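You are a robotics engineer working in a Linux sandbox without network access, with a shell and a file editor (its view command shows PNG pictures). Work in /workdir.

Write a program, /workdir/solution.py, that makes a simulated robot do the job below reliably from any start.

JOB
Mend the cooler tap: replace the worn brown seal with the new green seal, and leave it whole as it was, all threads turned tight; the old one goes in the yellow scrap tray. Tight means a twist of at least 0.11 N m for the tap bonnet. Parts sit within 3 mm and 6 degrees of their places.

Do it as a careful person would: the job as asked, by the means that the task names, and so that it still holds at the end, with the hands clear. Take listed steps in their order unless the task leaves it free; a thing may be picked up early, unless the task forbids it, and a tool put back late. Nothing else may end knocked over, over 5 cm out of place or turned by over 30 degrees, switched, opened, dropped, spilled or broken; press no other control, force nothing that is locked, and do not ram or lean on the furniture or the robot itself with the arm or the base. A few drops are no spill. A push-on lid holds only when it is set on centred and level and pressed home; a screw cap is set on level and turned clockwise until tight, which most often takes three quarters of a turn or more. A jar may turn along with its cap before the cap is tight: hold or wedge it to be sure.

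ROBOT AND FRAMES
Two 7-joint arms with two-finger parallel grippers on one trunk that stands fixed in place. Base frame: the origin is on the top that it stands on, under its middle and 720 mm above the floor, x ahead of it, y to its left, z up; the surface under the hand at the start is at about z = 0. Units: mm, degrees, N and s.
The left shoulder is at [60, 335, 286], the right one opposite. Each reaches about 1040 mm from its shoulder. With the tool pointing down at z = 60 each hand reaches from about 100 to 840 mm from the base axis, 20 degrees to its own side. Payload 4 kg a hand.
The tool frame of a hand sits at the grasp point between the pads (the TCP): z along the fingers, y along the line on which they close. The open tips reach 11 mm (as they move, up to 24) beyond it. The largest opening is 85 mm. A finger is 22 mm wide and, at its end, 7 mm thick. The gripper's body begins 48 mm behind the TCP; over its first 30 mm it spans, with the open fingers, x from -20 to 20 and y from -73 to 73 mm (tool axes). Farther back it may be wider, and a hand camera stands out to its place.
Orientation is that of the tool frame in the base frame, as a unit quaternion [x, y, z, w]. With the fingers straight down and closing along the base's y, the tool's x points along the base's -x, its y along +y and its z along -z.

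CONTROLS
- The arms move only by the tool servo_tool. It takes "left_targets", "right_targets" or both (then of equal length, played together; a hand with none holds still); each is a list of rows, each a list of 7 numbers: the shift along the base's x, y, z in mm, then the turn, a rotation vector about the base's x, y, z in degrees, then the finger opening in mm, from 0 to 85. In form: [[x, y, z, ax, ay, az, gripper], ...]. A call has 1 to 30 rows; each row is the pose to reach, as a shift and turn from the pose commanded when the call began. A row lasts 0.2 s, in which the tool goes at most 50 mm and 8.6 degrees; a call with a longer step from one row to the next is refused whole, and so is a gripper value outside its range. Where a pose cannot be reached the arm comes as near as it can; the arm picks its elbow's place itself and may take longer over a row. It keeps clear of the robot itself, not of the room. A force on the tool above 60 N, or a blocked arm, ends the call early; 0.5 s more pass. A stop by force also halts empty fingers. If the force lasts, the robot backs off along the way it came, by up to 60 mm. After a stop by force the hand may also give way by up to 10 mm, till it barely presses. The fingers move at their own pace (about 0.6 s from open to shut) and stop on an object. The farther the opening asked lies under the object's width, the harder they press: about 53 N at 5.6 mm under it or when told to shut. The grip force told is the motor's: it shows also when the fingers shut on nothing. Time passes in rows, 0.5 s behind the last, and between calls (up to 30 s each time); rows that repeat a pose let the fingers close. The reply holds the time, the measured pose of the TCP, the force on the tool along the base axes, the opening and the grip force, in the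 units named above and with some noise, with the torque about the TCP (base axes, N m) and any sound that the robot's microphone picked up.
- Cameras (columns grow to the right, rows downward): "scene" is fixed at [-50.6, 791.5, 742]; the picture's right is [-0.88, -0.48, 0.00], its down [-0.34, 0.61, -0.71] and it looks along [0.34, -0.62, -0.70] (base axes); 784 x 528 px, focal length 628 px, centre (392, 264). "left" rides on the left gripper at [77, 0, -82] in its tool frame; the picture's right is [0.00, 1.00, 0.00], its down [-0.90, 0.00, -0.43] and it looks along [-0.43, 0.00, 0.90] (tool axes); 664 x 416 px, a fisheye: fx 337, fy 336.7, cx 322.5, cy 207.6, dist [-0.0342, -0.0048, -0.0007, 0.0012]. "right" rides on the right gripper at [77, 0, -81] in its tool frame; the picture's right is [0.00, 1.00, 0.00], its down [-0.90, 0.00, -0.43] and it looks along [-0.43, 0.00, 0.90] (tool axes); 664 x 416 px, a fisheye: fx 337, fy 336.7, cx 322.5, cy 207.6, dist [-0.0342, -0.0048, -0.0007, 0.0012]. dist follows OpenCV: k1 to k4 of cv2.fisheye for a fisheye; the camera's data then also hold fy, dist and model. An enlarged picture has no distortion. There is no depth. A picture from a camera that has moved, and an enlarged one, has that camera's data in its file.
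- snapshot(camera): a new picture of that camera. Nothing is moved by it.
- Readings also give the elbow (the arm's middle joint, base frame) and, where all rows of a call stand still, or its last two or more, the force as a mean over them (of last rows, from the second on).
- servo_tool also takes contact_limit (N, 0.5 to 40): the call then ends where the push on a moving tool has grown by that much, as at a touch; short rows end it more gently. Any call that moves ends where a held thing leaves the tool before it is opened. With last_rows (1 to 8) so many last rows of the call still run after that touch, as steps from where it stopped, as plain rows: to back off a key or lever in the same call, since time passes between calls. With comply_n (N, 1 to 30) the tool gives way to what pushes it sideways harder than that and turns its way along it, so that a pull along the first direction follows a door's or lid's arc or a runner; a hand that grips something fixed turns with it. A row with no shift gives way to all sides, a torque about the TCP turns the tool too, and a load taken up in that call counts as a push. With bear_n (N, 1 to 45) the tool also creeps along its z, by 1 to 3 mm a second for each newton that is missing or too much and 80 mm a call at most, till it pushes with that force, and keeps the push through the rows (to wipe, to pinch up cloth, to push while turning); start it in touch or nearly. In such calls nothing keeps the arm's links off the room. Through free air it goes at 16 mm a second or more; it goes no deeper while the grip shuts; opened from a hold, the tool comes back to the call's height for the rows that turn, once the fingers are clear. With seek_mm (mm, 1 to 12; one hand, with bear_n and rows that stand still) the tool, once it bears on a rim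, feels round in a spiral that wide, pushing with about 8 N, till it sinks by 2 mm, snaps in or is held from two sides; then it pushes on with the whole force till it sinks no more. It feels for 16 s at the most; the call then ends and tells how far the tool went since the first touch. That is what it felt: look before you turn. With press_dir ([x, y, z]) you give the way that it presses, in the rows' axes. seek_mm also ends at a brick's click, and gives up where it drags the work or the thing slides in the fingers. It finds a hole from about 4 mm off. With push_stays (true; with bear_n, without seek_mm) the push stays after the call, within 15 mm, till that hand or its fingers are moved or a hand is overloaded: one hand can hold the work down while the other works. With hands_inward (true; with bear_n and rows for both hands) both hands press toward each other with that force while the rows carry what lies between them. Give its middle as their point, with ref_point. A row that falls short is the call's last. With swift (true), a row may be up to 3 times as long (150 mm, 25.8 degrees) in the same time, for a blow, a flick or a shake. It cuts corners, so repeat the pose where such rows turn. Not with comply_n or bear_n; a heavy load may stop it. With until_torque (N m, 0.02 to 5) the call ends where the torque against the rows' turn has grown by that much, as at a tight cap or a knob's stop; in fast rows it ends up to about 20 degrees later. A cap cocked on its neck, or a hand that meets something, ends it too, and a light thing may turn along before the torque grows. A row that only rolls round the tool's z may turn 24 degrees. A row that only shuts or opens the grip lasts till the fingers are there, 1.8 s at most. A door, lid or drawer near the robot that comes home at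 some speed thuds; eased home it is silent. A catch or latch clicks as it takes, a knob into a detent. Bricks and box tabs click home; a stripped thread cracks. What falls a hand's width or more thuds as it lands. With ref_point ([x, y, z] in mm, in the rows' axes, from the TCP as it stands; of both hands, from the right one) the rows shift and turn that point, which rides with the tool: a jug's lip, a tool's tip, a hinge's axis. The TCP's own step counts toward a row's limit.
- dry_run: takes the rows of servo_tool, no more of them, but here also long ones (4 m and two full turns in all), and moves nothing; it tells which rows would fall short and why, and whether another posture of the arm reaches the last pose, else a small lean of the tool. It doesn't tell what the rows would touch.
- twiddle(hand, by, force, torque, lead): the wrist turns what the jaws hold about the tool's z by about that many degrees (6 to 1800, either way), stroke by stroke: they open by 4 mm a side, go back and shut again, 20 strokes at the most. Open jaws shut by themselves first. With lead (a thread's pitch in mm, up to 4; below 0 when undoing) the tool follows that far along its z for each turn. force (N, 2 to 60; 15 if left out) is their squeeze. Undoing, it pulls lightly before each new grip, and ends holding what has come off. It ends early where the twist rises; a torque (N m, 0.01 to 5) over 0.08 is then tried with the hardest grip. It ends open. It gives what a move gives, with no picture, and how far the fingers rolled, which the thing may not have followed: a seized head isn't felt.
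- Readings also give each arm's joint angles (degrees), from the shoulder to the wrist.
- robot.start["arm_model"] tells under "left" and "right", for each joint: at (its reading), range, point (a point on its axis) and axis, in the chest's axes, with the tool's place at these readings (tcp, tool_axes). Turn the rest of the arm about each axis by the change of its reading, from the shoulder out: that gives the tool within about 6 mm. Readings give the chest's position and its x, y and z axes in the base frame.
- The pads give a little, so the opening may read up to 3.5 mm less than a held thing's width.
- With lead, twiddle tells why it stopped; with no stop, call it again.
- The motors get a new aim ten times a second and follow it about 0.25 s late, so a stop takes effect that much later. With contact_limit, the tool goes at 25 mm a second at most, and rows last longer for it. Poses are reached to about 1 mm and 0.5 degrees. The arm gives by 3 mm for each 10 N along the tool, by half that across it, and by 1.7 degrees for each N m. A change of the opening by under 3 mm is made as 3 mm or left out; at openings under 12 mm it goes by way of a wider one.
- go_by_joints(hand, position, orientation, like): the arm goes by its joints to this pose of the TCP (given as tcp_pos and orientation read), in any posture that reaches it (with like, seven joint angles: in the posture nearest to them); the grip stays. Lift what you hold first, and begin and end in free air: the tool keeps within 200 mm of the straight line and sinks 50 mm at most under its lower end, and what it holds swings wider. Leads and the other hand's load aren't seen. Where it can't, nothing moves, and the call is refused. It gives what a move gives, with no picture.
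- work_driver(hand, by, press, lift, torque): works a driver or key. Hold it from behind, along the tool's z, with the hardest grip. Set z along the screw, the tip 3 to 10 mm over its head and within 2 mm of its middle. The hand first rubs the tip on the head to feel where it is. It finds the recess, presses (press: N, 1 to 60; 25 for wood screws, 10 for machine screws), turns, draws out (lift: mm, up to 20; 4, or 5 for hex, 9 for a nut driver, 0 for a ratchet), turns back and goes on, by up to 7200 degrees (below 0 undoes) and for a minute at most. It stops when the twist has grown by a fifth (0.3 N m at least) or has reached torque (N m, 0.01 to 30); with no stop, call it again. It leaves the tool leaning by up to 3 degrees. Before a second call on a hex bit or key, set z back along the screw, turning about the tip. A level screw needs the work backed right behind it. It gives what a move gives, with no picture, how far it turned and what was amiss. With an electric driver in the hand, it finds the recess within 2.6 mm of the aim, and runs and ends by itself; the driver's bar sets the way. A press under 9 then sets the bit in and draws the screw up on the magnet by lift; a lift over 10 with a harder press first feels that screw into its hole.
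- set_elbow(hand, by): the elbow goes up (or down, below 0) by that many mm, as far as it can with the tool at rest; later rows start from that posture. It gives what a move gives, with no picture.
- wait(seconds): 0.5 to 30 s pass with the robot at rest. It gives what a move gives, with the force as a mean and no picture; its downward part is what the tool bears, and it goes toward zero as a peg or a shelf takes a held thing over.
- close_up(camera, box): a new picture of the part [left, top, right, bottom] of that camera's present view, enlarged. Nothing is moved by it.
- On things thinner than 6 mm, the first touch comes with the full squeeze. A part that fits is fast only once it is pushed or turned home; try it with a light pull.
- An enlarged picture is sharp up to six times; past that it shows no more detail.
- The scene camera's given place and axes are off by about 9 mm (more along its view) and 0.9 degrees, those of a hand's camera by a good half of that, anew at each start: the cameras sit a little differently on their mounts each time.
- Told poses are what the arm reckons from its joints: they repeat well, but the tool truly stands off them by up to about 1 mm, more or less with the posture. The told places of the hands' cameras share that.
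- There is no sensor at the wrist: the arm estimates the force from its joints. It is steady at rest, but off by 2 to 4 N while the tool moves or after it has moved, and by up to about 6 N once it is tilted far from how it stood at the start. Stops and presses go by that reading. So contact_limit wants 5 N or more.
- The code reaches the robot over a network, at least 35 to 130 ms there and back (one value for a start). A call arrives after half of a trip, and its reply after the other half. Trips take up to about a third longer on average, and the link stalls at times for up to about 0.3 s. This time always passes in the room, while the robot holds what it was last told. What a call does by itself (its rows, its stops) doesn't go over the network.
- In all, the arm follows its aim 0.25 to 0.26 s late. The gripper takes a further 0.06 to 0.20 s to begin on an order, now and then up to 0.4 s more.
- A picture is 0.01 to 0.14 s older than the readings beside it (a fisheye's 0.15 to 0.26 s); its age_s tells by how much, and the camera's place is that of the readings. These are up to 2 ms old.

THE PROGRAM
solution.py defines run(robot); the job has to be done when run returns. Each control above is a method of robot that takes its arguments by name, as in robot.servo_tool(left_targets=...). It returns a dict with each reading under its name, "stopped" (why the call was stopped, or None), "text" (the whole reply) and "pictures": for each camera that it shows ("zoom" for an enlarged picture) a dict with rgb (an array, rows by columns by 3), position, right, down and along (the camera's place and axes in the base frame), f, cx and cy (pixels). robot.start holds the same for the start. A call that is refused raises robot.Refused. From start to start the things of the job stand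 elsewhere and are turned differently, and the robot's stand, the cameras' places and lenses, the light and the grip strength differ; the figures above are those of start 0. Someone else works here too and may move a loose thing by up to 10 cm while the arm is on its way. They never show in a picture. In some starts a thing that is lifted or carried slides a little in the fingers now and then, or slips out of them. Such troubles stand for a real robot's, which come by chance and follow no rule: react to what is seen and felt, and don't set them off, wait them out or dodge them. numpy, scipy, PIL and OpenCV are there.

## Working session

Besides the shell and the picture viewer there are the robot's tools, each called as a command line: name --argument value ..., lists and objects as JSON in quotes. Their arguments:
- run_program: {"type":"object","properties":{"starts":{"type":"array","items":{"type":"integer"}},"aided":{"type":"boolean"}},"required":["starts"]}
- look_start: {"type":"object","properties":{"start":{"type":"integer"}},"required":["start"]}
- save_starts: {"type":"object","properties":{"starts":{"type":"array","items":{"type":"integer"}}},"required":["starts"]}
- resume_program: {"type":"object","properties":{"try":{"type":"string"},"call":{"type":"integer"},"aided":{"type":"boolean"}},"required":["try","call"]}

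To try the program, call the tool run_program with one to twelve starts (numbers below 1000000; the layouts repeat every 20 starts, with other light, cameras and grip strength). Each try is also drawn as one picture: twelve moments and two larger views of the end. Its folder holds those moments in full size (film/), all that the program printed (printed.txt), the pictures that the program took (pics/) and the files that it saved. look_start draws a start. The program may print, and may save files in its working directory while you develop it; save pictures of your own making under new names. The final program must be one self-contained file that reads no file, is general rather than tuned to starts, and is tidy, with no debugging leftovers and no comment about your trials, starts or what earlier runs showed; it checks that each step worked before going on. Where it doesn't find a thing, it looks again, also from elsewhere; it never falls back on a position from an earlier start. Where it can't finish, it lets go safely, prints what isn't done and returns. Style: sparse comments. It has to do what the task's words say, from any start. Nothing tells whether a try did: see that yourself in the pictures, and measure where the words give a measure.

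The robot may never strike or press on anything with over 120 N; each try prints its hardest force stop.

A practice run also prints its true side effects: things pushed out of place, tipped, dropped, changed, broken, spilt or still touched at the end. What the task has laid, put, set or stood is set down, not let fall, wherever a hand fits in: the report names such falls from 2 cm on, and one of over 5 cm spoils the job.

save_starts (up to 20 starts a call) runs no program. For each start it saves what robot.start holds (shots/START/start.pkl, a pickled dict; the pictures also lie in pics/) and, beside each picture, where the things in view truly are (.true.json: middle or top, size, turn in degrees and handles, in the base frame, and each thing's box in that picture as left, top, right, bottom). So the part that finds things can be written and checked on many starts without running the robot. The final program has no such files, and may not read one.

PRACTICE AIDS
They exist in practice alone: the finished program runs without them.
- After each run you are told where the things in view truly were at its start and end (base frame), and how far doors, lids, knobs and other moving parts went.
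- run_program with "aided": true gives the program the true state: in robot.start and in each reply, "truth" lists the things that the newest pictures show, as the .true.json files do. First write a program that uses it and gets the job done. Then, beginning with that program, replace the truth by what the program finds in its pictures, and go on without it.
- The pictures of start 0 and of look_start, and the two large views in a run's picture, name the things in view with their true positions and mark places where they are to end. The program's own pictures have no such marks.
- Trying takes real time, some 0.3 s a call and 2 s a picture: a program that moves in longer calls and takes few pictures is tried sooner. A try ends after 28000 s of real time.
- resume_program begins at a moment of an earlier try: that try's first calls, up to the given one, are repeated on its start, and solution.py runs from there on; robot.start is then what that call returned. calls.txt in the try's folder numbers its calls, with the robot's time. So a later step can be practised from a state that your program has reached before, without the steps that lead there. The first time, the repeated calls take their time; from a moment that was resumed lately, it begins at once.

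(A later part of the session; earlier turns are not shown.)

```bash
cd /workdir && cat src/60_room.py
```

```text
# ---------------------------------------------------------------- parts and the room

YAWS = range(0, 360, 15)
TIP_BEYOND, TIP_CLEAR = 7.0, 1.5
ROUND, ALONG_X, ALONG_Y, ALONG_Z = None, 0, 1, 2


class Part:
    """A loose part of the tap; a hold is a point, the axis that the pads close along and the width there.

    The first hold is the one that it goes onto the tap with.
    """

    def __init__(self, name, shape, colour, seat, middle, holds, sure=SURE):
        self.name, self.shape, self.colour, self.seat, self.sure = name, shape, colour, seat, sure
        self.middle, self.holds = np.array(middle, float), holds
        point, _, self.width = holds[0]
        self.grip, self.opening = point[2] + finger_tip(self.width) - TIP_BEYOND, self.width + 23
        self.body, self.on_tap, self.last_seen, self.home = None, False, None, None
        self.fell, self.failed = False, []

    def attitudes(self):
        """The ways it can rest on a level top."""
        yaws = [turn(a * UP) for a in range(0, 360, 10)]
        if self.shape is PADDLE:
            rests = [np.eye(3), turn([180, 0, 0]) @ turn([0, -10, 0]), turn([90, 0, 0]), turn([-90, 0, 0])]
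            return [yaw @ rest for rest in rests for yaw in yaws]
        lying = [yaw @ turn([0, 90, 0]) for yaw in yaws]
        if self.shape is SEAL:
            return [np.eye(3)] + lying + [yaw @ turn([0, 101, 0]) for yaw in yaws]
        return [np.eye(3)] + (lying[:18] if self.shape is SPRING else lying + [turn([180, 0, 0])])

    def resting(self, point, floor):
        """Its resting poses round a point on a level top."""
        bodies = [Body(self.shape, at_height(point - R @ self.middle, 0), R) for R in self.attitudes()]
        return [Body(self.shape, body.p + (floor - body.bottom) * UP, body.R) for body in bodies]

    def leaning(self, point):
        """Poses round a point in all attitudes; a spring is alike at both ends, and a seal does not rest on its stem."""
        count, lowest, spins = {PADDLE: (130, -1, range(0, 360, 18)), SEAL: (240, -0.5, [0]), SPRING: (140, 0, [0]),
                                BONNET: (240, -1, [0])}[self.shape]
        attitudes = [turn(137.5 * k * UP) @ turn([0, np.degrees(np.arccos(z)), 0]) @ turn(spin * UP)
                     for k, z in enumerate(np.linspace(1, lowest, count)) for spin in spins]
        return [Body(self.shape, point - R @ self.middle, R) for R in attitudes]

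    def lose(self):
        if self.body is not None:
            self.last_seen = self.body.world(self.middle)
        self.body, self.on_tap = None, False

    def spin(self, before, after):
        """How far it has turned about the upright, as far as that shows."""
        if self.shape is PADDLE:
            return wrap(heading(after.R[:, 0]) - heading(before.R[:, 0]))
        return 0.0 if before.level else wrap(heading(after.R[:, 2]) - heading(before.R[:, 2]))

    def poses(self, body, hold, tilts, skews=(0,)):
        """Tool poses that put the pads on the hold."""
        point, axis, width = hold
        closing = np.cross(UP, body.R[:, 2]) if axis is ROUND else body.R[:, axis]
        yaws = [heading(closing) + side + skew for side in (90, -90) for skew in skews if abs(closing[2]) < 0.3]
        return [Pose(body.world(point), yaw, tilt).backed(finger_tip(width) - TIP_BEYOND)
                for yaw in (YAWS if axis is ROUND and body.level else yaws) for tilt in tilts]

    def plain_grips(self, body, tilts):
        return [Grip(self, body, pose, hold[2], cost=15 * rank).cleared()
                for rank, hold in enumerate(self.holds[:1] if body.upright else self.holds[1:])
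                for pose in self.poses(body, hold, tilts)]

    def tight_grips(self, body, tilts):
        """Grips for where there is little room: barely opened, skewed, off the middle or shallow."""
        grips = []
        for hold, slide, rise in itertools.product(self.holds, (0, -7, 7), (0, 4, 8)):
            for pose in self.poses(body, hold, tilts, (0, -18, 18)):
                grip = Grip(self, body, pose.to(pose.p + slide * direction(pose.yaw)), hold[2]).cleared()
                grips.append(Grip(self, body, grip.pose.raised(rise), hold[2], cost=2 * abs(slide) + 5 * rise, tight=True))
        return grips

    def righting_grips(self, body, tilts):
        """Grips that set it down upright, or a quarter turn nearer to that."""
        ends = [body, Body(self.shape, body.world(2 * self.middle), body.R @ turn([180, 0, 0]))][:1 + (self.shape is SPRING)]
        holds, grips = [hold for hold in self.holds[1:] if hold[1] is self.holds[1][1]], []
        for end, (rank, hold) in itertools.product(ends, enumerate(holds)):
            for pose in self.poses(body, hold, tilts):
                axis = end.R[:, 2] @ pose.R
                tilt = np.degrees(np.arctan2(axis[0], -axis[2])) if end.R[2, 2] > -0.7 else pose.tilt - np.copysign(90, pose.tilt)
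                if abs(tilt) < 85:
                    grips.append(Grip(self, end, pose, hold[2], tilt, cost=30 * rank).cleared())
        return grips


class Grip:
    """A part as it lies in the fingers: the pose that takes it and the tool's tilt that sets it down."""

    def __init__(self, part, body, pose, width, tilt=None, cost=0.0, tight=False):
        self.part, self.width, self.cost, self.tight = part, width, cost, tight
        self.opening = min(width + (11 if tight else 23), 85)
        self.tilt = pose.tilt if tilt is None else tilt
        self.pose, self.R, self.offset = pose, pose.R.T @ body.R, (body.p - pose.p) @ pose.R

    def body(self, pose):
        return Body(self.part.shape, pose.p + pose.R @ self.offset, pose.R @ self.R)

    def cleared(self):
        """Shift the grip till the finger tips miss the table, both in taking the part and in setting it down."""
        for pose in (Pose(np.zeros(3), 0, self.tilt), self.pose):
            corner = pose.p[2] + pose.R[2, 2] * finger_tip(self.width) - 11 * abs(pose.R[2, 0])
            shift = pose.R[2] * max(self.body(pose).bottom + TIP_CLEAR - corner, 0)
            self.pose, self.offset = self.pose.to(self.pose.p + self.pose.R @ shift), self.offset - shift
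        return self

    def placing(self, point, yaw):
        """The tool pose that rests the part on the point."""
        pose = Pose(np.zeros(3), yaw, self.tilt)
        body = self.body(pose)
        middle = body.p if body.upright else body.world(self.part.shape.hull).mean(0)
        return pose.to(point - at_height(middle, body.bottom))

    def balls(self):
        points = self.part.shape.hull @ self.R.T + self.offset
        return np.c_[points, np.full(len(points), 6.0)]


class Room:
    """What stands where, and how the hands get about in it."""

    def __init__(self, arms, parts):
        self.arms, self.parts = arms, parts
        self.stand, self.tray, self.leaflet, self.fences = None, None, [], []
        self.cells = grid(np.arange(-100, 1000, 5), np.arange(-900, 900, 5), [0])[:, :, 0]
        self.bare = np.zeros(self.cells.shape[:2], bool)
        self.taken = []
        self.random = np.random.default_rng(0)

    def note_bare(self, view):
        self.bare |= (view.sample(view.mask("table"), self.cells) > 0.9) & view.shows(self.cells)

    def fence(self):
        """Keep the hands from the bins at the bench's sides, and from the wall behind the leaflet."""
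        front = self.stand.R[:, 0]
        back = min(self.leaflet[1].world(SHEET_PROP.hull) @ front) if self.leaflet else self.stand.p @ front - 350
        self.fences = [Body(BINS, self.stand.p, self.stand.R, 10.0), Body(WALL, back * front, self.stand.R)]

    def on_bench(self, point):
        return apart(point, self.stand.p) < 560 and all(body.distance(at_height(point, 9)) > -9 for body in self.fences)

    def things(self, skip=()):
        bodies = [self.stand, self.tray, *(part.body for part in self.parts)]
        return [body for body in bodies if body is not None and body not in skip]

    def screens(self, part, arm):
        """What may hide the part from a camera; a tray that is not yet measured is left out."""
        return [body for body in self.things([part.body]) + self.furniture(arm) if body.shape is not ROUGH_TRAY]

    def furniture(self, arm):
        bodies = [Body(MAST, at_height(arm.chest, 0), margin=8), *self.leaflet, *self.fences]
        bodies += [Body(COLUMN, other.base, margin=8) for other in self.arms]
        return bodies + [Body(UPRIGHT_ARM, other.base, margin=8) for other in self.arms if other is not arm]

    def floor(self, point):
        """The height of the top under the point: the table, the tap's plate or the tray's bottom."""
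        plates = [body for body in (self.stand, self.tray) if body is not None]
        return 4.0 if any(body.shape.distance(body.local(at_height(point, 2))) < 0 for body in plates) else 0.0

    def cost(self, arm, poses, opening, skip=(), grip=None, leaving=False, tight=False):
        """How awkward or narrow each pose is; infinite where it is out of reach or hits something.

        When leaving, the hand stands at the first pose and may stay as near to a thing as it is there.
        A tight pose may use up the things' margins.
        """
        p, R = np.reshape([pose.p for pose in poses], (-1, 3)), np.reshape([pose.R for pose in poses], (-1, 3, 3))
        costs, forearm = arm.posture(p, R)
        if leaving:
            costs[length(p - p[0]) < 20] = 0
        good = np.flatnonzero(np.isfinite(costs))
        if len(good):
            balls = hand_balls(opening) if grip is None else np.vstack([hand_balls(opening), grip.balls()])
            points = np.concatenate([p[good, None] + balls[:, :3] @ R[good].transpose(0, 2, 1), forearm[good]], 1)
            radii = np.r_[balls[:, 3], [50] * 3]
            gaps = [(body.distance(points) - radii).min(1) + tight * body.margin
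                    for body in self.things(skip) + self.furniture(arm)]
            gaps.append((points[..., 2] - radii).min(1))
            for gap in gaps:
                least = min(0, gap[0] - 0.5) if leaving else 0
                costs[good] += np.where(gap < least, np.inf, np.maximum(25 - gap, 0))
            if leaving:
                costs[good] += np.maximum(85 - gaps[-1], 0)
        return costs

    def access(self, arm, poses, opening, skip=(), tight=False):
        """The cost of coming down to each pose."""
        costs = self.cost(arm, poses, opening, skip, tight=tight)
        for back in (20, NEARBY, None):
            good = np.flatnonzero(np.isfinite(costs))
            earlier = [poses[i].backed(back) if back else poses[i].hover() for i in good]
            costs[good] = np.maximum(costs[good], self.cost(arm, earlier, opening, skip, tight=tight and bool(back)))
        return costs

    def waypoints(self, arm, start, goal):
        """Poses that a way from the start to the goal may pass."""
        poses = [Pose(at_height(a.p, z), b.yaw, b.tilt) for a in (start, goal) for b in (start, goal)
                 for z in (150, 190, 250, 340)]
        ends = np.array([[*pose.p, arm.roll(pose), pose.tilt] for pose in (start, goal)])
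        low, high = ends.min(0) - [220, 220, 0, 30, 0], ends.max(0) + [220, 220, 0, 30, 0]
        low[2], high[2] = 130, max(high[2], 260)
        return poses + [arm.rolled(v[:3], v[3], v[4]) for v in self.random.uniform(low, high, (300, 5))]

    def routes(self, arm, goal, grip):
        """Free ways to the goal, each leg checked only when a shortest way would use it."""
        start, width = arm.pose, arm.opening if grip is None else grip.width
        poses = [start, goal] + self.waypoints(arm, start, goal)
        costs = self.cost(arm, poses, width, grip=grip, leaving=True)
        if not np.isfinite(costs[1]):
            return
        poses, costs = list(itertools.compress(poses, np.isfinite(costs))), costs[np.isfinite(costs)]
        places = np.array([[*pose.p, arm.roll(pose), 2 * pose.tilt] for pose in poses])
        lengths = length(places[:, None] - places) + 40
        weights = lengths * (1 + (costs[:, None] + costs) / 120)
        checked = set()
        for _ in range(400):
            totals, previous = dijkstra(weights, indices=0, return_predecessors=True)
            if not np.isfinite(totals[1]):
                return
            way = [1]
            while way[0]:
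                way.insert(0, previous[way[0]])
            legs = [leg for leg in zip(way, way[1:]) if leg not in checked]
            for i, j in legs:
                along = self.cost(arm, [start] + arm.between([poses[i], poses[j]], 15, 8), width, grip=grip, leaving=True)
                weights[i, j] = weights[j, i] = lengths[i, j] * (1 + (along[1:].mean() + along[1:].max()) / 120)
                checked.add((i, j))
            if not legs:
                yield [poses[i] for i in way[1:]]
                weights[max(zip(way, way[1:]), key=lambda leg: lengths[leg])] = np.inf

    def travel(self, arm, goal, then=(), grip=None):
        """Take the hand to the goal through free air; False if there is no way, or none on from there."""
        arm.straighten()
        if goal.near(arm.pose, 1, 1):
            return True
        for route in itertools.islice(self.routes(arm, goal, grip), 3):
            if arm.can(*route, *then):
                arm.go(*route)
                arm.straighten()
                if not goal.near(arm.pose, 30, 10):
                    raise Trouble(f"the {arm.name} arm wound up on its way")
                return True
        return False

    def spots(self, worker, skip=(), near=None):
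        """Free places on the table with their costs; the best are roomy, near and easy for the working arm."""
        bare = cv2.morphologyEx(self.bare.astype(np.uint8), cv2.MORPH_CLOSE, np.ones((2, 2)))
        room = 5 * cv2.distanceTransform(bare, cv2.DIST_L2, 5)[::4, ::4].ravel()
        points = self.cells[::4, ::4].reshape(-1, 3)
        costs = apart(points, self.stand.p if near is None else near) / 6
        costs += np.maximum(80 - room, 0) / 3 + 60 * (room < 45) + np.where(apart(points, self.stand.p) > 450, np.inf, 0)
        for body in self.things(skip):
            gap = body.distance(points + 3 * UP)
            costs += np.where(gap < 45, np.inf, np.maximum(90 - gap, 0))
        for body in self.furniture(worker):
            gap = body.distance(points + 40 * UP)
            costs += np.where(gap < 50, np.inf, np.maximum(150 - gap, 0) / 3)
        for point in self.taken:
            costs[apart(points, point) < 60] = np.inf
        points, costs = points[np.isfinite(costs)], costs[np.isfinite(costs)]
        poses = [worker.rolled(point + 30 * UP, roll) for roll in (-90, -45, 0, 45, 90) for point in points]
        costs += np.minimum(np.sort(self.access(worker, poses, 62, skip).reshape(5, -1), 0)[:2], 200).sum(0)
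        spots = []
        for cost, point in cheapest(list(zip(costs, points)), costs):
            if len(spots) < 50 and all(apart(point, spot) > 35 for _, spot in spots):
                spots.append((cost, point))
        return spots
```

```bash
cd /workdir && sed -n 1,400p src/70_job.py
```

```text
# ---------------------------------------------------------------- the job

PITCH, THREAD = 3.0, 9.0
TIGHT, TWIST_DOUBT = 0.11, 0.15
TILTS = (0, 15, -15, 30, -30, 45, 55)
RIGHTING_TILTS = (0, -20, -28, -36, -44, 20, 46, 54, 62, 70)


class Job:
    def __init__(self, robot):
        self.robot = robot
        self.arms = [Arm(robot, "left"), Arm(robot, "right")]
        self.paddle = Part("paddle", PADDLE, "blue", 87, (20.7, 0, 7), [
            ((0, 0, 10), ALONG_Y, 20), ((20.7, 0, 7), ALONG_X, 61), ((36, 0, 5.5), ALONG_Y, 29), ((0, 0, 10), ALONG_Z, 19)])
        self.bonnet = Part("bonnet", BONNET, "cream", 52.3, (0, 0, 17), [
            ((0, 0, 15), ROUND, 38.5), ((0, 0, 17), ROUND, 38.5), ((0, 0, 17), ALONG_Z, 34)])
        self.spring = Part("spring", SPRING, "steel", 58, (0, 0, 12), [
            ((0, 0, 17.5), ROUND, 14.5), ((0, 0, 12), ROUND, 14.5), ((0, 0, 12), ALONG_Z, 23.5)], sure=0.22)
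        self.old_seal, self.new_seal = (Part(name, SEAL, colour, 40, (0, 0, 10), [
            ((0, 0, 37.5), ROUND, 6), ((0, 0, 10), ROUND, 20.5), ((0, 0, 37.5), ROUND, 6)])
            for name, colour in (("worn seal", "brown"), ("new seal", "green")))
        self.parts = [self.paddle, self.bonnet, self.spring, self.old_seal, self.new_seal]
        self.room = Room(self.arms, self.parts)
        self.arm = self.worker = self.held = None
        self.first_views = [arm.view(robot.start["pictures"][arm.name]) for arm in self.arms]
        self.scene_error = np.zeros(3)
        self.tap_yaw = None

    # ------------------------------------------------------------ finding things

    def scene(self):
        view = View(self.robot.snapshot(camera="scene")["pictures"]["scene"])
        view.p = view.p - self.scene_error
        return view

    def survey(self):
        """Find the tap, the leaflet, the tray and the new seal, and get the better arm ready."""
        views = [View(self.robot.start["pictures"]["scene"])]
        for arm in self.arms:
            if not arm.parked:
                arm.rise()
        for _ in range(3):
            views.append(self.scene())
            tap = spot_tap(views) or spot_tap([arm.snapshot() for arm in self.arms])
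            if tap is not None:
                self.lay_out(tap, views)
                self.worker = min(self.arms, key=self.unease)
                self.use(self.worker)
                if self.find_tap(views):
                    return
            self.park_all()
            views = []
        raise GiveUp("the tap is not to be found")

    def unease(self, arm):
        """How ill an arm suits the tap: too near, too far, or standing back by the leaflet."""
        tap = self.room.stand
        distance = apart(arm.base, tap.p)
        return max(distance - 480, 2.2 * (400 - distance)) + max((tap.p - arm.base) @ tap.R[:, 0], 0) / 3

    def lay_out(self, tap, views):
        """Set the tap, whole, into the room, and round it what the scene camera shows."""
        self.set_tap(tap.p, tap.R)
        for part in self.parts[:4]:
            part.on_tap, part.body = True, self.seated(part)
        self.room.leaflet = find_leaflet(views + self.first_views, tap)
        self.room.fence()
        self.room.bare[:] = False
        self.room.tray = self.new_seal.body = None
        self.take_in(views)

    def take_in(self, views):
        """Note the bare table in the pictures, and roughly where the tray and the new seal stand."""
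        def places(*looks):
            return [at_height(p, 0) for p in spot_colour(views, *looks) if self.room.on_bench(p)]

        for view in views:
            self.room.note_bare(view)
        if self.room.tray is None:
            for point in places("yellow", 15, (2500, 20000), (95, 120))[:1]:
                self.room.tray = Body(ROUGH_TRAY, point)
        if self.new_seal.body is None and self.new_seal.last_seen is None:
            for point in places("green", 10, (120, 1200), (30, 50))[:1]:
                self.new_seal.body = Body(SEAL, point, margin=10)

    def use(self, arm):
        """Make this arm the one that works, with the other stood out of its way."""
        if arm is not self.arm:
            self.park_all(but=arm)
            arm.ready()
            self.arm = arm
        if arm.mount is None:
            self.calibrate(arm)

    def park_all(self, but=None):
        if self.arm is not None:
            self.withdraw()
        self.arm = None
        for arm in self.arms:
            if arm is not but and not arm.parked:
                arm.park()

    def withdraw(self):
        arm = self.arm
        if not self.room.travel(arm, arm.rolled(arm.base + READY_OUT * direction(arm.home_bearing) + READY_Z * UP, 0)):
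            arm.rise()

    def calibrate(self, arm):
        """Measure how the hand's camera sits on its mount, over bare table."""
        tried = 0
        for _, spot in self.room.spots(arm):
            out = direction(arm.bearing(spot))
            side = np.cross(UP, out)
            stations = ((40 * side, 200, 0), (-40 * side, 200, 0), (-30 * out, 200, 50), (0 * out, 150, 90),
                        (0 * out, 150, -90), (20 * out, 190, -45))
            poses = [arm.rolled(spot + shift + z * UP, roll) for shift, z, roll in stations]
            if not np.isfinite(self.room.cost(arm, poses, 85)).all():
                continue
            arm.opening, views = 85, []
            for pose in poses:
                if self.room.travel(arm, pose):
                    self.still()
                    views.append(arm.snapshot())
            if len(views) > 3:
                arm.grey = np.median([view.grey for view in views], 0)
                arm.mount = calibrate(views, spot)
            if arm.mount is not None:
                return self.take_in(views)
            tried += 1
            if tried == 3:
                break
        raise GiveUp(f"the {arm.name} hand's camera could not be measured")

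    def still(self):
        self.arm.nudge(0)

    def look_over(self, point, heights=(200, 150, 260, 340), suits=None):
        """Bring the hand's camera over a point, to a place that suits, and take a wide picture; None if there is none."""
        arm = self.arm
        for tilt, z in itertools.product((0, 25, -25, 45), heights):
            poses = [Pose(at_height(point, 20), yaw, tilt).backed(z - 20) for yaw in YAWS]
            poses = [pose for pose in poses if suits is None or suits(pose.p + pose.R @ CAMERA)]
            costs = self.room.cost(arm, poses, arm.opening, grip=self.held) + arm.rolling(poses)
            if any(self.room.travel(arm, pose, grip=self.held) for pose in cheapest(poses, costs)[:2]):
                self.still()
                return arm.snapshot()
        return None

    def find_tap(self, views):
        """Measure the tap from close by, and correct all that the scene camera showed by its error there."""
        rough = self.room.stand.p
        for heights in ((210, 250), (300, 340), (170,)):
            wide = self.look_over(rough, heights)
            blobs = [blob for blob in wide.blobs("blue", 97, 300, 4000) if apart(blob, rough) < 90] if wide else []
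            for blob in sorted(blobs, key=lambda blob: apart(blob, rough))[:2]:
                head, score = fit_tap(self.arm.close_up(wide, blob, 70), HEAD, blob, 6)
                if score > SURE:
                    self.scene_error = rough - head.p
                    for view in views:
                        view.p = view.p - self.scene_error
                    self.lay_out(head, views)
                    self.take_in([wide])
                    return True
        return False

    def set_tap(self, p, R):
        self.room.stand = Body(STAND, at_height(p, 0), R)
        for part in self.parts:
            if part.on_tap:
                part.body = Body(part.shape, at_height(p, part.body.p[2]), R)

    def seated(self, part, above=0.0):
        home = part.home or self.room.stand
        return Body(part.shape, at_height(home.p, part.seat + above), home.R)

    def tap_bodies(self, but=None):
        return [self.room.stand] + [part.body for part in self.parts if part.on_tap and part is not but]

    def track(self, part, wide, reach):
        """The part's pose if it still lies about as it did, else None."""
        before, point = part.body, part.body.world(part.middle)
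        views = [self.arm.close_up(wide, point + 6 * UP, 50 + reach)]
        # In shadow, the bonnet's side is as dark as the table.
        colour = None if part is self.bonnet else part.colour
        resting = part.resting(point, self.room.floor(point))
        alike = [body for body in resting
                 if angle_between(body.R[:, 2], before.R[:, 2]) < 25 and abs(part.spin(before, body)) < 25]
        (body, score), (_, rival) = (
            fit(views, guesses, reach, LEVEL, [UP], self.room.screens(part, self.arm), colour)
            for guesses in (alike + [before.turned(a * UP) for a in (-10, 0, 10)], resting))
        return body if score > max(part.sure, 0.8 * rival) else None

    def inspect(self, part, place):
        """The part's pose near the place, from close pictures from three sides; None if it is not there."""
        def suits(eye):
            return all(angle_between(eye - place, view.p - place) > 25 for view in views) \
                and not any(body.hides(place + 10 * UP, eye) for body in others if body.distance(place + 10 * UP) > 0)

        if self.room.tray is not None and apart(place, self.room.tray.p) < 130:
            self.find_tray()
        views, others = [], self.room.screens(part, self.arm)
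        for _ in range(3):
            wide = self.look_over(place, (place[2] + 130, place[2] + 190), suits)
            if wide is not None:
                views.append(self.arm.close_up(wide, place + 8 * UP, 70))
        if len(views) < 2:
            return None
        body, score = None, 0.0
        if place[2] < 40:
            body, score = fit(views, part.resting(place, self.room.floor(place)), 22, LEVEL, [UP], others, part.colour)
        if score < 1.5 * part.sure:
            leaning, better = fit(views, part.leaning(place + 8 * UP), 26, FREE, FREE, others, part.colour)
            if better / 1.2 > score:
                body, score = leaning, better / 1.2
        return body if score > part.sure and -OVERLAP < body.gap(others) < 2 * OVERLAP else None

    def candidates(self, part, wide, middle):
        """Scores and places for the part round the middle of a wide picture; the best are checked in enlarged ones."""
        def judge(view, point):
            body, score = fit([view], part.resting(point, self.room.floor(point)), 20, others=others, colour=part.colour)
            return score, body.world(part.middle)

        cells, others = self.room.cells + 12 * UP, self.room.screens(part, self.arm)
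        coloured = wide.sample(wide.mask(part.colour) * (1 - wide.mask("table")), cells) * (apart(cells, middle) < 330)
        coloured[coloured > 0] *= wide.shows(cells[coloured > 0], others)
        heat = cv2.GaussianBlur(coloured, (0, 0), 2) - cv2.GaussianBlur(coloured, (0, 0), 7)
        places = []
        for point in cheapest(cells[heat > 0.06], -heat[heat > 0.06]):
            if len(places) < 24 and (not places or apart(places, point).min() > 30) and self.room.on_bench(point):
                places.append(point)
        hints = sorted((judge(wide, point) for point in places), key=lambda hint: -hint[0])
        return [judge(self.arm.close_up(wide, point, 60), point) for score, point in hints[:6] if score > 0.06]

    def hiding_places(self, part):
        """Places to inspect for a lost part: after each look round, the likeliest that is left."""
        def promise(hint):
            score, place = hint
            return score * 0.7 ** sum(apart(place, pose.p) < 40 for pose in part.failed) - apart(place, near) / 3000

        near, tap, hints = part.last_seen, self.room.stand.p, []
        rings = [near + r * direction(a) for r in (150, 320) for a in (0, 180, 60, 240, 120, 300)]
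        for point in [near] + list(filter(self.room.on_bench, rings)):
            wide = self.look_over(point, (220, 280))
            hints += self.candidates(part, wide, point) if wide else []
            if hints:
                _, best = max(hints, key=promise)
                hints = [(score if apart(place, best) > 25 else 0, place) for score, place in hints]
                yield best
            if point is near and apart(near, tap) < 70:
                yield tap + (part.seat + part.middle[2] + 4) * UP

    def search(self, part):
        """Find a part that is not where it was."""
        part.lose()
        if part.last_seen is None:
            part.last_seen = self.room.stand.p
        if apart(part.last_seen, self.room.stand.p) < 40 and self.fell_on_tap(part):
            return
        inspected = []
        for place in self.hiding_places(part):
            if all(length(place - other) > 20 for other in inspected):
                inspected.append(place)
                part.body = self.inspect(part, place)
                if part.body is not None:
                    part.on_tap = part.body.upright and apart(part.body.p, self.room.stand.p) < 4
                    return
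        raise GiveUp(f"the {part.name} is not to be found")

    def over_tap(self, part):
        """Bring the open hand over the tap, turned as it takes this part; gives the gripping pose."""
        self.use(self.worker)
        pose = self.tap_pose(part)
        if not self.room.travel(self.arm, pose.at(HOVER_Z), grip=self.held):
            raise Trouble("no way to the tap")
        self.arm.settle(pose.at(HOVER_Z))
        return pose

    def tap_pose(self, part):
        stand = self.room.stand
        point = stand.p + (part.seat + part.grip) * UP
        if part is not self.paddle and self.tap_yaw is not None:
            return Pose(point, self.tap_yaw)
        poses = [Pose(point, yaw) for yaw in (heading(stand.R[:, 0]) + np.array([0, 180]) if part is self.paddle else YAWS)]
        poses = cheapest(poses, self.room.access(self.worker, poses, part.opening, self.tap_bodies()))
        if not poses:
            raise GiveUp(f"the hand cannot reach the {part.name} on the tap")
        if part is not self.paddle:
            self.tap_yaw = poses[0].yaw
        return poses[0]

    def tap_picture(self, z=85):
        self.still()
        return self.arm.close_up(self.arm.snapshot(), self.room.stand.p + z * UP, 55)

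    def measure_axis(self, shape, z, others=(), spins=()):
        """Correct the tap's place from a close picture of a shape on its axis."""
        stand = self.room.stand
        body, score = fit([self.tap_picture()], [Body(shape, stand.p + z * UP, stand.R)], 3, spins=spins, others=others)
        if score > SURE:
            self.set_tap(body.p, body.R)
        return score > SURE

    def on_axis(self, part):
        """The part as it sits on the tap's axis now, or None if it is not there."""
        view, guess = self.tap_picture(), self.seated(part)
        spins = [UP] if part is self.paddle else []
        guesses = [Body(part.shape, guess.p + z * UP, turn(a * UP) @ guess.R)
                   for a in (range(0, 360, 6) if spins else [0]) for z in range(-3, 30, 6)]
        others = [body for body in self.tap_bodies(part) if body.shape is STAND or body.top > part.seat + 20]
        body, score = fit([view], guesses, 3, [UP, self.arm.R[:, 1]], spins, others)
        if part.shape is SEAL:
            cup = body.world(grid(np.arange(-7, 8), np.arange(-7, 8), [18]).reshape(1, -1, 3))
            if view.sample(view.mask(part.colour), cup).mean() < 0.15:
                return None
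        return body if score > SURE and apart(body.p, guess.p) < 4 else None

    def fell_on_tap(self, part):
        self.arm.opening = part.opening
        self.over_tap(part)
        part.body = self.on_axis(part)
        part.on_tap = part.body is not None
        return part.on_tap

    def find_tray(self):
        """Measure where the tray stands now; gives the picture that shows it."""
        near = self.room.stand.p if self.room.tray is None else self.room.tray.p
        for place in itertools.chain([near], self.tray_hints(near)):
            wide = self.look_over(place, (190, 250))
            for blob in sorted(wide.blobs("yellow", 15, 1500, 25000) if wide else [], key=lambda b: apart(b, place))[:2]:
                guesses = [Body(TRAY, at_height(blob, 0), turn(a * UP)) for a in range(0, 180, 4)]
                body, score = fit([wide], guesses, 40, spins=[UP])
                if score > 0.7 * SURE and apart(body.p, place) < 70:
                    self.room.tray = body
                    return wide
        raise GiveUp("the scrap tray is not to be found")

    def tray_hints(self, near):
        for look in (self.arm.snapshot, self.scene):
            yield from spot_colour([look()], "yellow", 15, (1500, 25000), (95, 120))
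        yield from (near + 220 * direction(a) for a in range(0, 360, 60))

    # ------------------------------------------------------------ handling

    def plans(self, arms, grips, spots=()):
        """Costs, arms and grips that can take a part and then set it on one of the spots, the best first."""
        plans, known = [], {}
        for arm, opening in itertools.product(arms, sorted({grip.opening for grip in grips})):
            alike = [grip for grip in grips if grip.opening == opening]
            part, poses = alike[0].part, [grip.pose for grip in alike]
            reach = self.room.access(arm, poses, opening, [part.body], tight=alike[0].tight)
            for cost, grip in cheapest(list(zip(reach + arm.rolling(poses) / 2, alike)), reach):
                kind = arm, opening, round(grip.tilt)
                if kind not in known:
                    known[kind] = min((option[0] for option in self.placings(arm, grip, spots)), default=np.inf) if spots else 0
                failures = sum(grip.pose.near(pose, 25, 25) for pose in part.failed)
                plans.append((cost + grip.cost + known[kind] + 60 * (arm is not self.arm) + 60 * failures, arm, grip))
        return cheapest(plans, [plan[0] for plan in plans])

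    def placings(self, arm, grip, spots):
        """Costs, spots and poses for setting a gripped part down, the best first."""
        options = [(cost, spot, grip.placing(spot, yaw)) for cost, spot in spots for yaw in YAWS]
        poses = [pose for _, _, pose in options]
        costs = self.room.access(arm, poses, grip.opening, [grip.part.body]) + arm.rolling(poses) + [o[0] for o in options]
        return cheapest([(cost, *option[1:]) for cost, option in zip(costs, options)], costs)

    def foresee(self, grip, options, spots):
        """Order the ways to set a part down by how well it can then be taken on toward the tap, too."""
        part, upright = grip.part, grip.body(options[0][2]).upright
        options, sources = options[:60 if upright else 600], {}
        for index, (_, _, pose) in enumerate(options):
            body = grip.body(pose)
            later = part.plain_grips(body, [0]) if upright else part.righting_grips(body, RIGHTING_TILTS)
            sources.update(dict.fromkeys(later, index))
        onward = np.full(len(options), 1000.0)
        for cost, _, later in self.plans([self.worker] if upright else self.arms, list(sources), () if upright else spots):
            onward[sources[later]] = min(onward[sources[later]], cost)
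        return cheapest(options, onward + [option[0] for option in options])

    def close_on(self, grip):
        """Go down round the part and grip it."""
        arm, part = self.arm, grip.part
        if arm.go(grip.pose, step=5, contact_limit=10) and length(arm.pose.p - grip.pose.p) > 4:
            part.lose()
            raise Trouble(f"the fingers met something beside the {part.name}")
        width = arm.grip(0)
        if width < 3 or abs(width - grip.width) > (3.5 if part.body.upright and not grip.tight else 9):
            arm.grip(grip.opening)
            part.lose()
            raise Trouble(f"the fingers missed the {part.name}")

    def hold(self, grip, pose):
        """Note that the fingers have taken the part, at this pose."""
        part = grip.part
        self.held = Grip(part, grip.body(grip.pose), pose, float(self.arm.read("grip_width")),
                         grip.tilt + pose.tilt - grip.pose.tilt, tight=grip.tight)
        part.body, part.on_tap = None, False

    def holding(self):
        return self.arm.read("grip_width") > 2.5
```

```bash
cd /workdir && sed -n 400,800p src/70_job.py
```

```text
    def check_held(self):
        if not self.holding():
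            raise Dropped(f"the {self.held.part.name} is not in the fingers")

    def pick(self, arms, grips, spots=()):
        """Take a part from the table; False if none of the grips will do."""
        for _, arm, grip in self.plans(arms, grips, spots)[:6]:
            self.use(arm)
            arm.opening = grip.opening
            if self.room.travel(arm, grip.pose.hover(), then=[grip.pose.backed(NEARBY), grip.pose]):
                break
        else:
            return False
        part = grip.part
        part.failed.append(grip.pose)
        self.sight(grip, 15)
        if arm.go(grip.pose.hover(), grip.pose.backed(NEARBY), step=5, contact_limit=15):
            raise Trouble(f"the hand met something over the {part.name}")
        self.sight(grip, 5)
        arm.settle(grip.pose.backed(NEARBY))
        self.close_on(grip)
        self.hold(grip, arm.pose)
        arm.go(grip.pose.raised(10), grip.pose.raised(10).backed(NEARBY), grip.pose.hover(), step=25)
        self.check_held()
        part.failed.pop()
        return True

    def sight(self, grip, reach):
        """Look at the part again and aim the grip anew."""
        part, before = grip.part, grip.part.body
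        part.last_seen = before.world(part.middle)
        self.still()
        part.body = body = self.track(part, self.arm.snapshot(), reach)
        if body is None:
            raise Trouble(f"the {part.name} is not as it was")
        spin, old = part.spin(before, body), grip.pose
        grip.pose = Pose(body.world(part.middle) + turn(spin * UP) @ (old.p - part.last_seen), old.yaw + spin, old.tilt)
        if not grip.pose.near(old, 2, 3) \
                and self.room.access(self.arm, [grip.pose], grip.opening, [body], tight=grip.tight)[0] == np.inf:
            raise Trouble(f"the {part.name} needs another grip")

    def lower(self, pose, beyond):
        """Go down to the pose, or a little beyond, until a touch; gives how far above it that came."""
        arm = self.arm
        arm.go(pose.raised(-beyond), step=2.5, contact_limit=7)
        return arm.pose.p[2] - pose.p[2]

    def let_go(self, body, on_tap=False):
        grip = self.held
        self.check_held()
        self.held = None
        grip.part.body, grip.part.on_tap, grip.part.fell = body, on_tap, False
        self.arm.grip(grip.opening)

    def set_down(self, spots, check=True):
        """Rest the held part on one of the spots; False if none can be reached."""
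        arm, grip = self.arm, self.held
        options = self.placings(arm, grip, spots)
        for _, spot, pose in (self.foresee(grip, options, spots) if check and options else options)[:12]:
            if self.room.travel(arm, pose.hover(), then=[pose], grip=grip):
                break
        else:
            return False
        self.room.taken.append(spot)
        if check and not self.is_bare(spot):
            raise Trouble(f"the place for the {grip.part.name} is not free")
        arm.go(pose.raised(18))
        if not -11 < self.lower(pose, 12) < 12:
            raise Trouble(f"the {grip.part.name} does not meet the table where it should")
        self.let_go(grip.body(pose))
        arm.go(arm.pose.backed(NEARBY), pose.hover(), step=25)
        self.room.taken.pop()
        return True

    def is_bare(self, spot):
        self.still()
        view = self.arm.snapshot()
        disc = grid(np.arange(-45, 46, 3), np.arange(-45, 46, 3), [0])[:, :, 0] + spot
        seen = view.shows(disc) & (apart(disc, spot) < 45) & ~self.held.body(self.arm.pose).hides(disc, view.p, -5)
        return (view.sample(view.mask("table"), disc)[seen] < 0.5).sum() < 30

    def put_aside(self, near=None):
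        grip, spots = self.held, self.room.spots(self.worker, near=near)
        if not self.set_down(spots):
            grip.tilt = grip.pose.tilt
            if not self.set_down(spots):
                raise GiveUp(f"there is no room to put the {grip.part.name} down")

    def take_off(self, part):
        """Lift a part off the tap."""
        if part is self.bonnet:
            return self.unscrew()
        arm = self.worker
        arm.opening = part.opening
        pose = self.over_tap(part).raised(part.body.p[2] - part.seat)
        if part is self.paddle:
            pose = Pose(pose.p, pose.yaw + wrap(2 * (heading(part.body.R[:, 0]) - pose.yaw)) / 2)
            arm.go(pose.at(HOVER_Z))
        grip = Grip(part, part.body, pose, part.width)
        self.close_on(grip)
        self.hold(grip, arm.pose)
        arm.nudge(12, step=3)
        arm.go(arm.pose.at(HOVER_Z), step=15)
        self.check_held()

    def fetch(self, part):
        """Get the part upright into the working hand, shifting or righting it first if need be."""
        for _ in range(7):
            if part.body is None:
                self.search(part)
            if part.on_tap:
                self.take_off(part)
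                self.put_aside()
            elif part.body.upright and self.pick([self.worker], part.plain_grips(part.body, [0])):
                return
            else:
                self.shift(part)
                part.lose()
        raise Trouble(f"the {part.name} could not be righted")

    def pick_anyhow(self, part):
        """Take up a part that lies badly, if possible so that it is righted in setting it down."""
        body, spots = part.body, self.room.spots(self.worker, [part.body])
        return not body.upright and self.pick(self.arms, part.righting_grips(body, RIGHTING_TILTS), spots) \
            or self.pick(self.arms, part.plain_grips(body, TILTS), spots) \
            or self.pick(self.arms, part.tight_grips(body, TILTS), spots)

    def shift(self, part, near=None):
        """Move a part that lies badly to a free place, or else the loose part that is in the way."""
        beside = [other for other in self.parts if other is not part and other.body is not None and not other.on_tap
                  and not self.in_tray(other) and apart(other.body.world(other.middle), part.body.world(part.middle)) < 70]
        if not any(self.pick_anyhow(one) for one in [part] + beside):
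            part.lose()
            raise Trouble(f"the {part.name} lies where no hand can take it")
        self.put_aside(near)

    def insert(self, part, rest=0.0):
        """Lower the held part onto the tap until it rests so far above its seat."""
        arm, grip = self.arm, self.held
        pose = self.over_tap(part)
        pose = grip.placing(self.room.stand.p + (part.seat + rest) * UP, pose.yaw)
        if part is self.paddle:
            pose = grip.placing(self.seated(part).p, pose.yaw + wrap(heading(self.room.stand.R[:, 0])
                                                                     - heading(grip.body(pose).R[:, 0])))
        entry = 64 if part.shape is SEAL else 101
        above = pose.raised(entry - part.seat - rest + 8)
        arm.go(above.at(max(above.p[2], HOVER_Z)))
        arm.go(above, step=5, contact_limit=10)
        arm.settle(above)
        high = self.lower(pose, 8)
        if high > 9 or part is self.bonnet:
            arm.play([np.zeros(6)] * 5, bear_n=8, seek_mm=4)
            high = arm.pose.p[2] - pose.p[2]
        if high > 9:
            raise Trouble(f"the {part.name} does not go onto the tap")
        return pose

    def confirm(self, part, within=3.0):
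        """Draw the open hand up and see that the part sits in its seat."""
        self.arm.go(self.arm.pose.at(HOVER_Z), step=20)
        self.over_tap(part)
        part.body = self.on_axis(part)
        part.on_tap = part.body is not None
        part.last_seen = self.room.stand.p
        if not part.on_tap or part.body.p[2] > part.seat + within:
            raise Trouble(f"the {part.name} is not in its seat")

    def strokes(self):
        """The widest range of rolls, up to 240 degrees, that the hand can turn through on the bonnet."""
        arm, rolls = self.arm, np.arange(-130, 131, 10)
        point = self.room.stand.p + 82 * UP
        costs = self.room.cost(arm, [arm.rolled(point, roll) for roll in rolls], 56, self.tap_bodies())
        runs = [(min(j - i, 24), -costs[i:j + 1].max(), i, j) for i in range(len(rolls)) for j in range(i + 4, len(rolls))
                if j - i <= 24 and np.isfinite(costs[i:j + 1]).all()]
        if not runs:
            raise GiveUp("there is no room to turn the bonnet")
        _, _, i, j = max(runs)
        return float(rolls[i]), float(rolls[j])

    def regrip(self, roll):
        """Open the hand, roll it round the bonnet and grip again."""
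        arm, part = self.arm, self.bonnet
        arm.grip(54)
        arm.nudge(0, roll - arm.roll(arm.pose), swing=20)
        arm.go(arm.rolled(at_height(self.room.stand.p, part.body.p[2] + part.grip), roll))
        if abs(arm.grip(0) - part.width) > 3.5:
            raise Trouble("the fingers missed the bonnet")

    def stroke(self, by, **options):
        """Turn the bonnet, following its thread; True if the twist stopped it."""
        arm, part = self.arm, self.bonnet
        before, rise = arm.roll(arm.pose), max(PITCH * by / 360, part.seat - part.body.p[2])
        stopped = arm.nudge(rise, by, **options)
        part.body.p[2] = min(part.body.p[2] + rise * (arm.roll(arm.pose) - before) / by, part.seat + THREAD)
        return stopped

    def twist(self):
        """Turn the gripped bonnet on by small steps and let go; gives the twist that it withstood."""
        def bear(roll):
            self.arm.play([(0, 0, 0, 0, 0, roll)] * 5)
            return float(self.arm.read("torque")[2])

        rest = held = bear(0)
        for _ in range(7):
            if held - rest < 3 * TIGHT:
                held = bear(-2)
        self.arm.grip(54)
        return held - bear(0)

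    # ------------------------------------------------------------ the steps

    def remove(self, part):
        if part.body is None:
            self.search(part)
        if part.on_tap:
            self.arm.opening = part.opening
            self.over_tap(part)
            if part is self.spring:
                self.measure_axis(RIM, 0, [part.body, self.old_seal.body])
            elif part.home is None:
                if part is self.paddle:
                    self.measure_axis(HEAD, 0, spins=[UP])
                else:
                    self.measure_axis(BONNET, part.seat, [self.old_seal.body])
                part.home = self.room.stand
            self.take_off(part)
            self.put_aside()
        elif part.body.bottom > 2:
            self.shift(part)
            self.search(part)

    def unscrew(self):
        arm, part = self.arm, self.bonnet
        arm.opening = part.opening
        self.over_tap(part)
        first, last = self.strokes()
        pose = arm.rolled(part.body.world(part.grip * UP), first)
        arm.go(pose.at(HOVER_Z))
        self.close_on(Grip(part, part.body, pose, part.width))
        for _ in range(int(2200 / (last - first))):
            self.stroke(last - first, swing=20)
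            if part.body.p[2] > part.seat + THREAD - 2:
                pose = arm.pose
                if not arm.nudge(6, contact_limit=7):
                    self.hold(Grip(part, part.body, pose, part.width), pose)
                    arm.go(arm.pose.at(HOVER_Z), step=15)
                    self.check_held()
                    return
                arm.go(pose)
            self.regrip(first)
        raise Trouble("the bonnet does not come off")

    def in_tray(self, part):
        return self.room.tray is not None and self.room.tray.shape is TRAY and part.body is not None and not part.on_tap \
            and (np.abs(self.room.tray.local(part.body.world(part.middle))[:2]) < [52, 37]).all()

    def scrap(self):
        part = self.old_seal
        for _ in range(6):
            if part.body is None:
                self.search(part)
            if part.on_tap:
                self.arm.opening = part.opening
                self.over_tap(part)
                self.measure_axis(RIM, 0, [part.body])
                self.take_off(part)
            else:
                self.find_tray()
                if self.in_tray(part) and (not part.fell or len(part.failed) > 2):
                    return
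                if not self.pick(self.arms, part.plain_grips(part.body, TILTS), self.tray_spot()):
                    if not self.in_tray(part):
                        self.shift(part, (self.room.stand.p + self.room.tray.p) / 2)
                        part.lose()
                        continue
                    if not self.pick_anyhow(part):
                        return
            self.find_tray()
            if not self.set_down(self.tray_spot(), check=False):
                self.put_aside((self.room.stand.p + self.room.tray.p) / 2)
                continue
            part.last_seen = part.body.world(part.middle)
            part.body = self.track(part, self.find_tray(), 15)
            if self.in_tray(part):
                return
        raise GiveUp("the worn seal cannot be brought to the tray")

    def tray_spot(self):
        return [(0, self.room.tray.p + 4 * UP)]

    def install(self, part):
        self.fetch(part)
        self.insert(part)
        self.let_go(self.seated(part), True)
        self.confirm(part)

    def screw_on(self):
        arm, part = self.worker, self.bonnet
        self.fetch(part)
        self.insert(part, THREAD)
        first, last = self.strokes()
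        start = arm.roll(arm.pose)
        arm.nudge(0, min(first - start, -30), bear_n=6, until_torque=0.7)
        self.let_go(self.seated(part, THREAD + PITCH * (arm.roll(arm.pose) - start) / 360), True)
        for count in range(int(1500 / (last - first)) + 8):
            self.regrip(last - 4 * (count % 4))
            stopped = self.stroke(first - arm.roll(arm.pose), swing=10, until_torque=0.35)
            if stopped or part.body.p[2] < part.seat + 0.1:
                self.regrip(max(arm.roll(arm.pose), first + 20))
                twist = self.twist()
                if twist > TIGHT + TWIST_DOUBT:
                    self.confirm(part)
                    print(f"the bonnet withstands {twist:.2f} N m")
                    return
        raise Trouble("the bonnet does not get tight")

    def press_paddle(self):
        arm, part = self.worker, self.paddle
        self.fetch(part)
        self.insert(part)
        home = arm.heard("snap")
        for depth, push in ((18, {"contact_limit": 30}), (18, {"contact_limit": 40}), (8, {"bear_n": 45})):
            if not home:
                arm.nudge(-depth, step=1.5, **push)
                home = arm.heard("snap")
        self.let_go(self.seated(part), True)
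        home = home and not arm.heard("pop")
        self.confirm(part, 2.0)
        if abs(wrap(heading(part.body.R[:, 0]) - heading(self.room.stand.R[:, 0]))) > 4:
            raise Trouble("the paddle points the wrong way")
        if not home:
            raise Trouble("the paddle did not click home")

    def recover(self, trouble):
        """Get the hand free and empty after a step that went wrong."""
        arm = self.arm
        if arm is None:
            return
        if self.held is not None and (isinstance(trouble, Dropped) or not self.holding()):
            self.held.part.last_seen, self.held.part.fell = arm.pose.p, True
            arm.opening, self.held = self.held.opening, None
            arm.call("wait", seconds=2.0)
        if self.held is None:
            arm.grip(max(arm.opening, float(arm.read("grip_width")) + 14) if arm.read("grip_width") < 70 else 85)
        pose = arm.pose
        if pose.p[2] < HOVER_Z - 20:
            with contextlib.suppress(OutOfReach):
                arm.go(pose.backed(NEARBY), pose.hover(), step=15)
        if isinstance(trouble, OutOfReach):
            arm.unwind()
        if self.held is not None:
            self.put_aside()

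    def attempt(self, step):
        trouble = None
        for _ in range(14):
            try:
                if trouble is not None:
                    self.recover(trouble)
                return step()
            except (Trouble, self.robot.Refused) as error:
                trouble = error
                print(f"{error}; trying again")
        raise GiveUp(str(trouble))

    def stop_safely(self):
        try:
            if self.held is not None:
                self.lower(self.arm.pose.at(20), 0)
                self.held = None
            if self.arm is not None:
                self.recover(None)
                self.withdraw()
        except (Trouble, GiveUp, self.robot.Refused) as error:
            print(f"the hand could not be drawn back: {error}")

    def run(self):
        steps = [("find the tap", self.survey),
                 ("pull the paddle", lambda: self.remove(self.paddle)),
                 ("unscrew the bonnet", lambda: self.remove(self.bonnet)),
                 ("take the spring out", lambda: self.remove(self.spring)),
                 ("scrap the worn seal", self.scrap),
                 ("put the new seal in", lambda: self.install(self.new_seal)),
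                 ("put the spring in", lambda: self.install(self.spring)),
                 ("screw the bonnet tight", self.screw_on),
                 ("press the paddle on", self.press_paddle)]
        for done, (name, step) in enumerate(steps):
            try:
                self.attempt(step)
            except GiveUp as reason:
                print(f"Stopped: {reason}. Not done: {', '.join(name for name, _ in steps[done:])}.")
                break
            print(f"done: {name}")
        self.stop_safely()


def run(robot):
    Job(robot).run()
```

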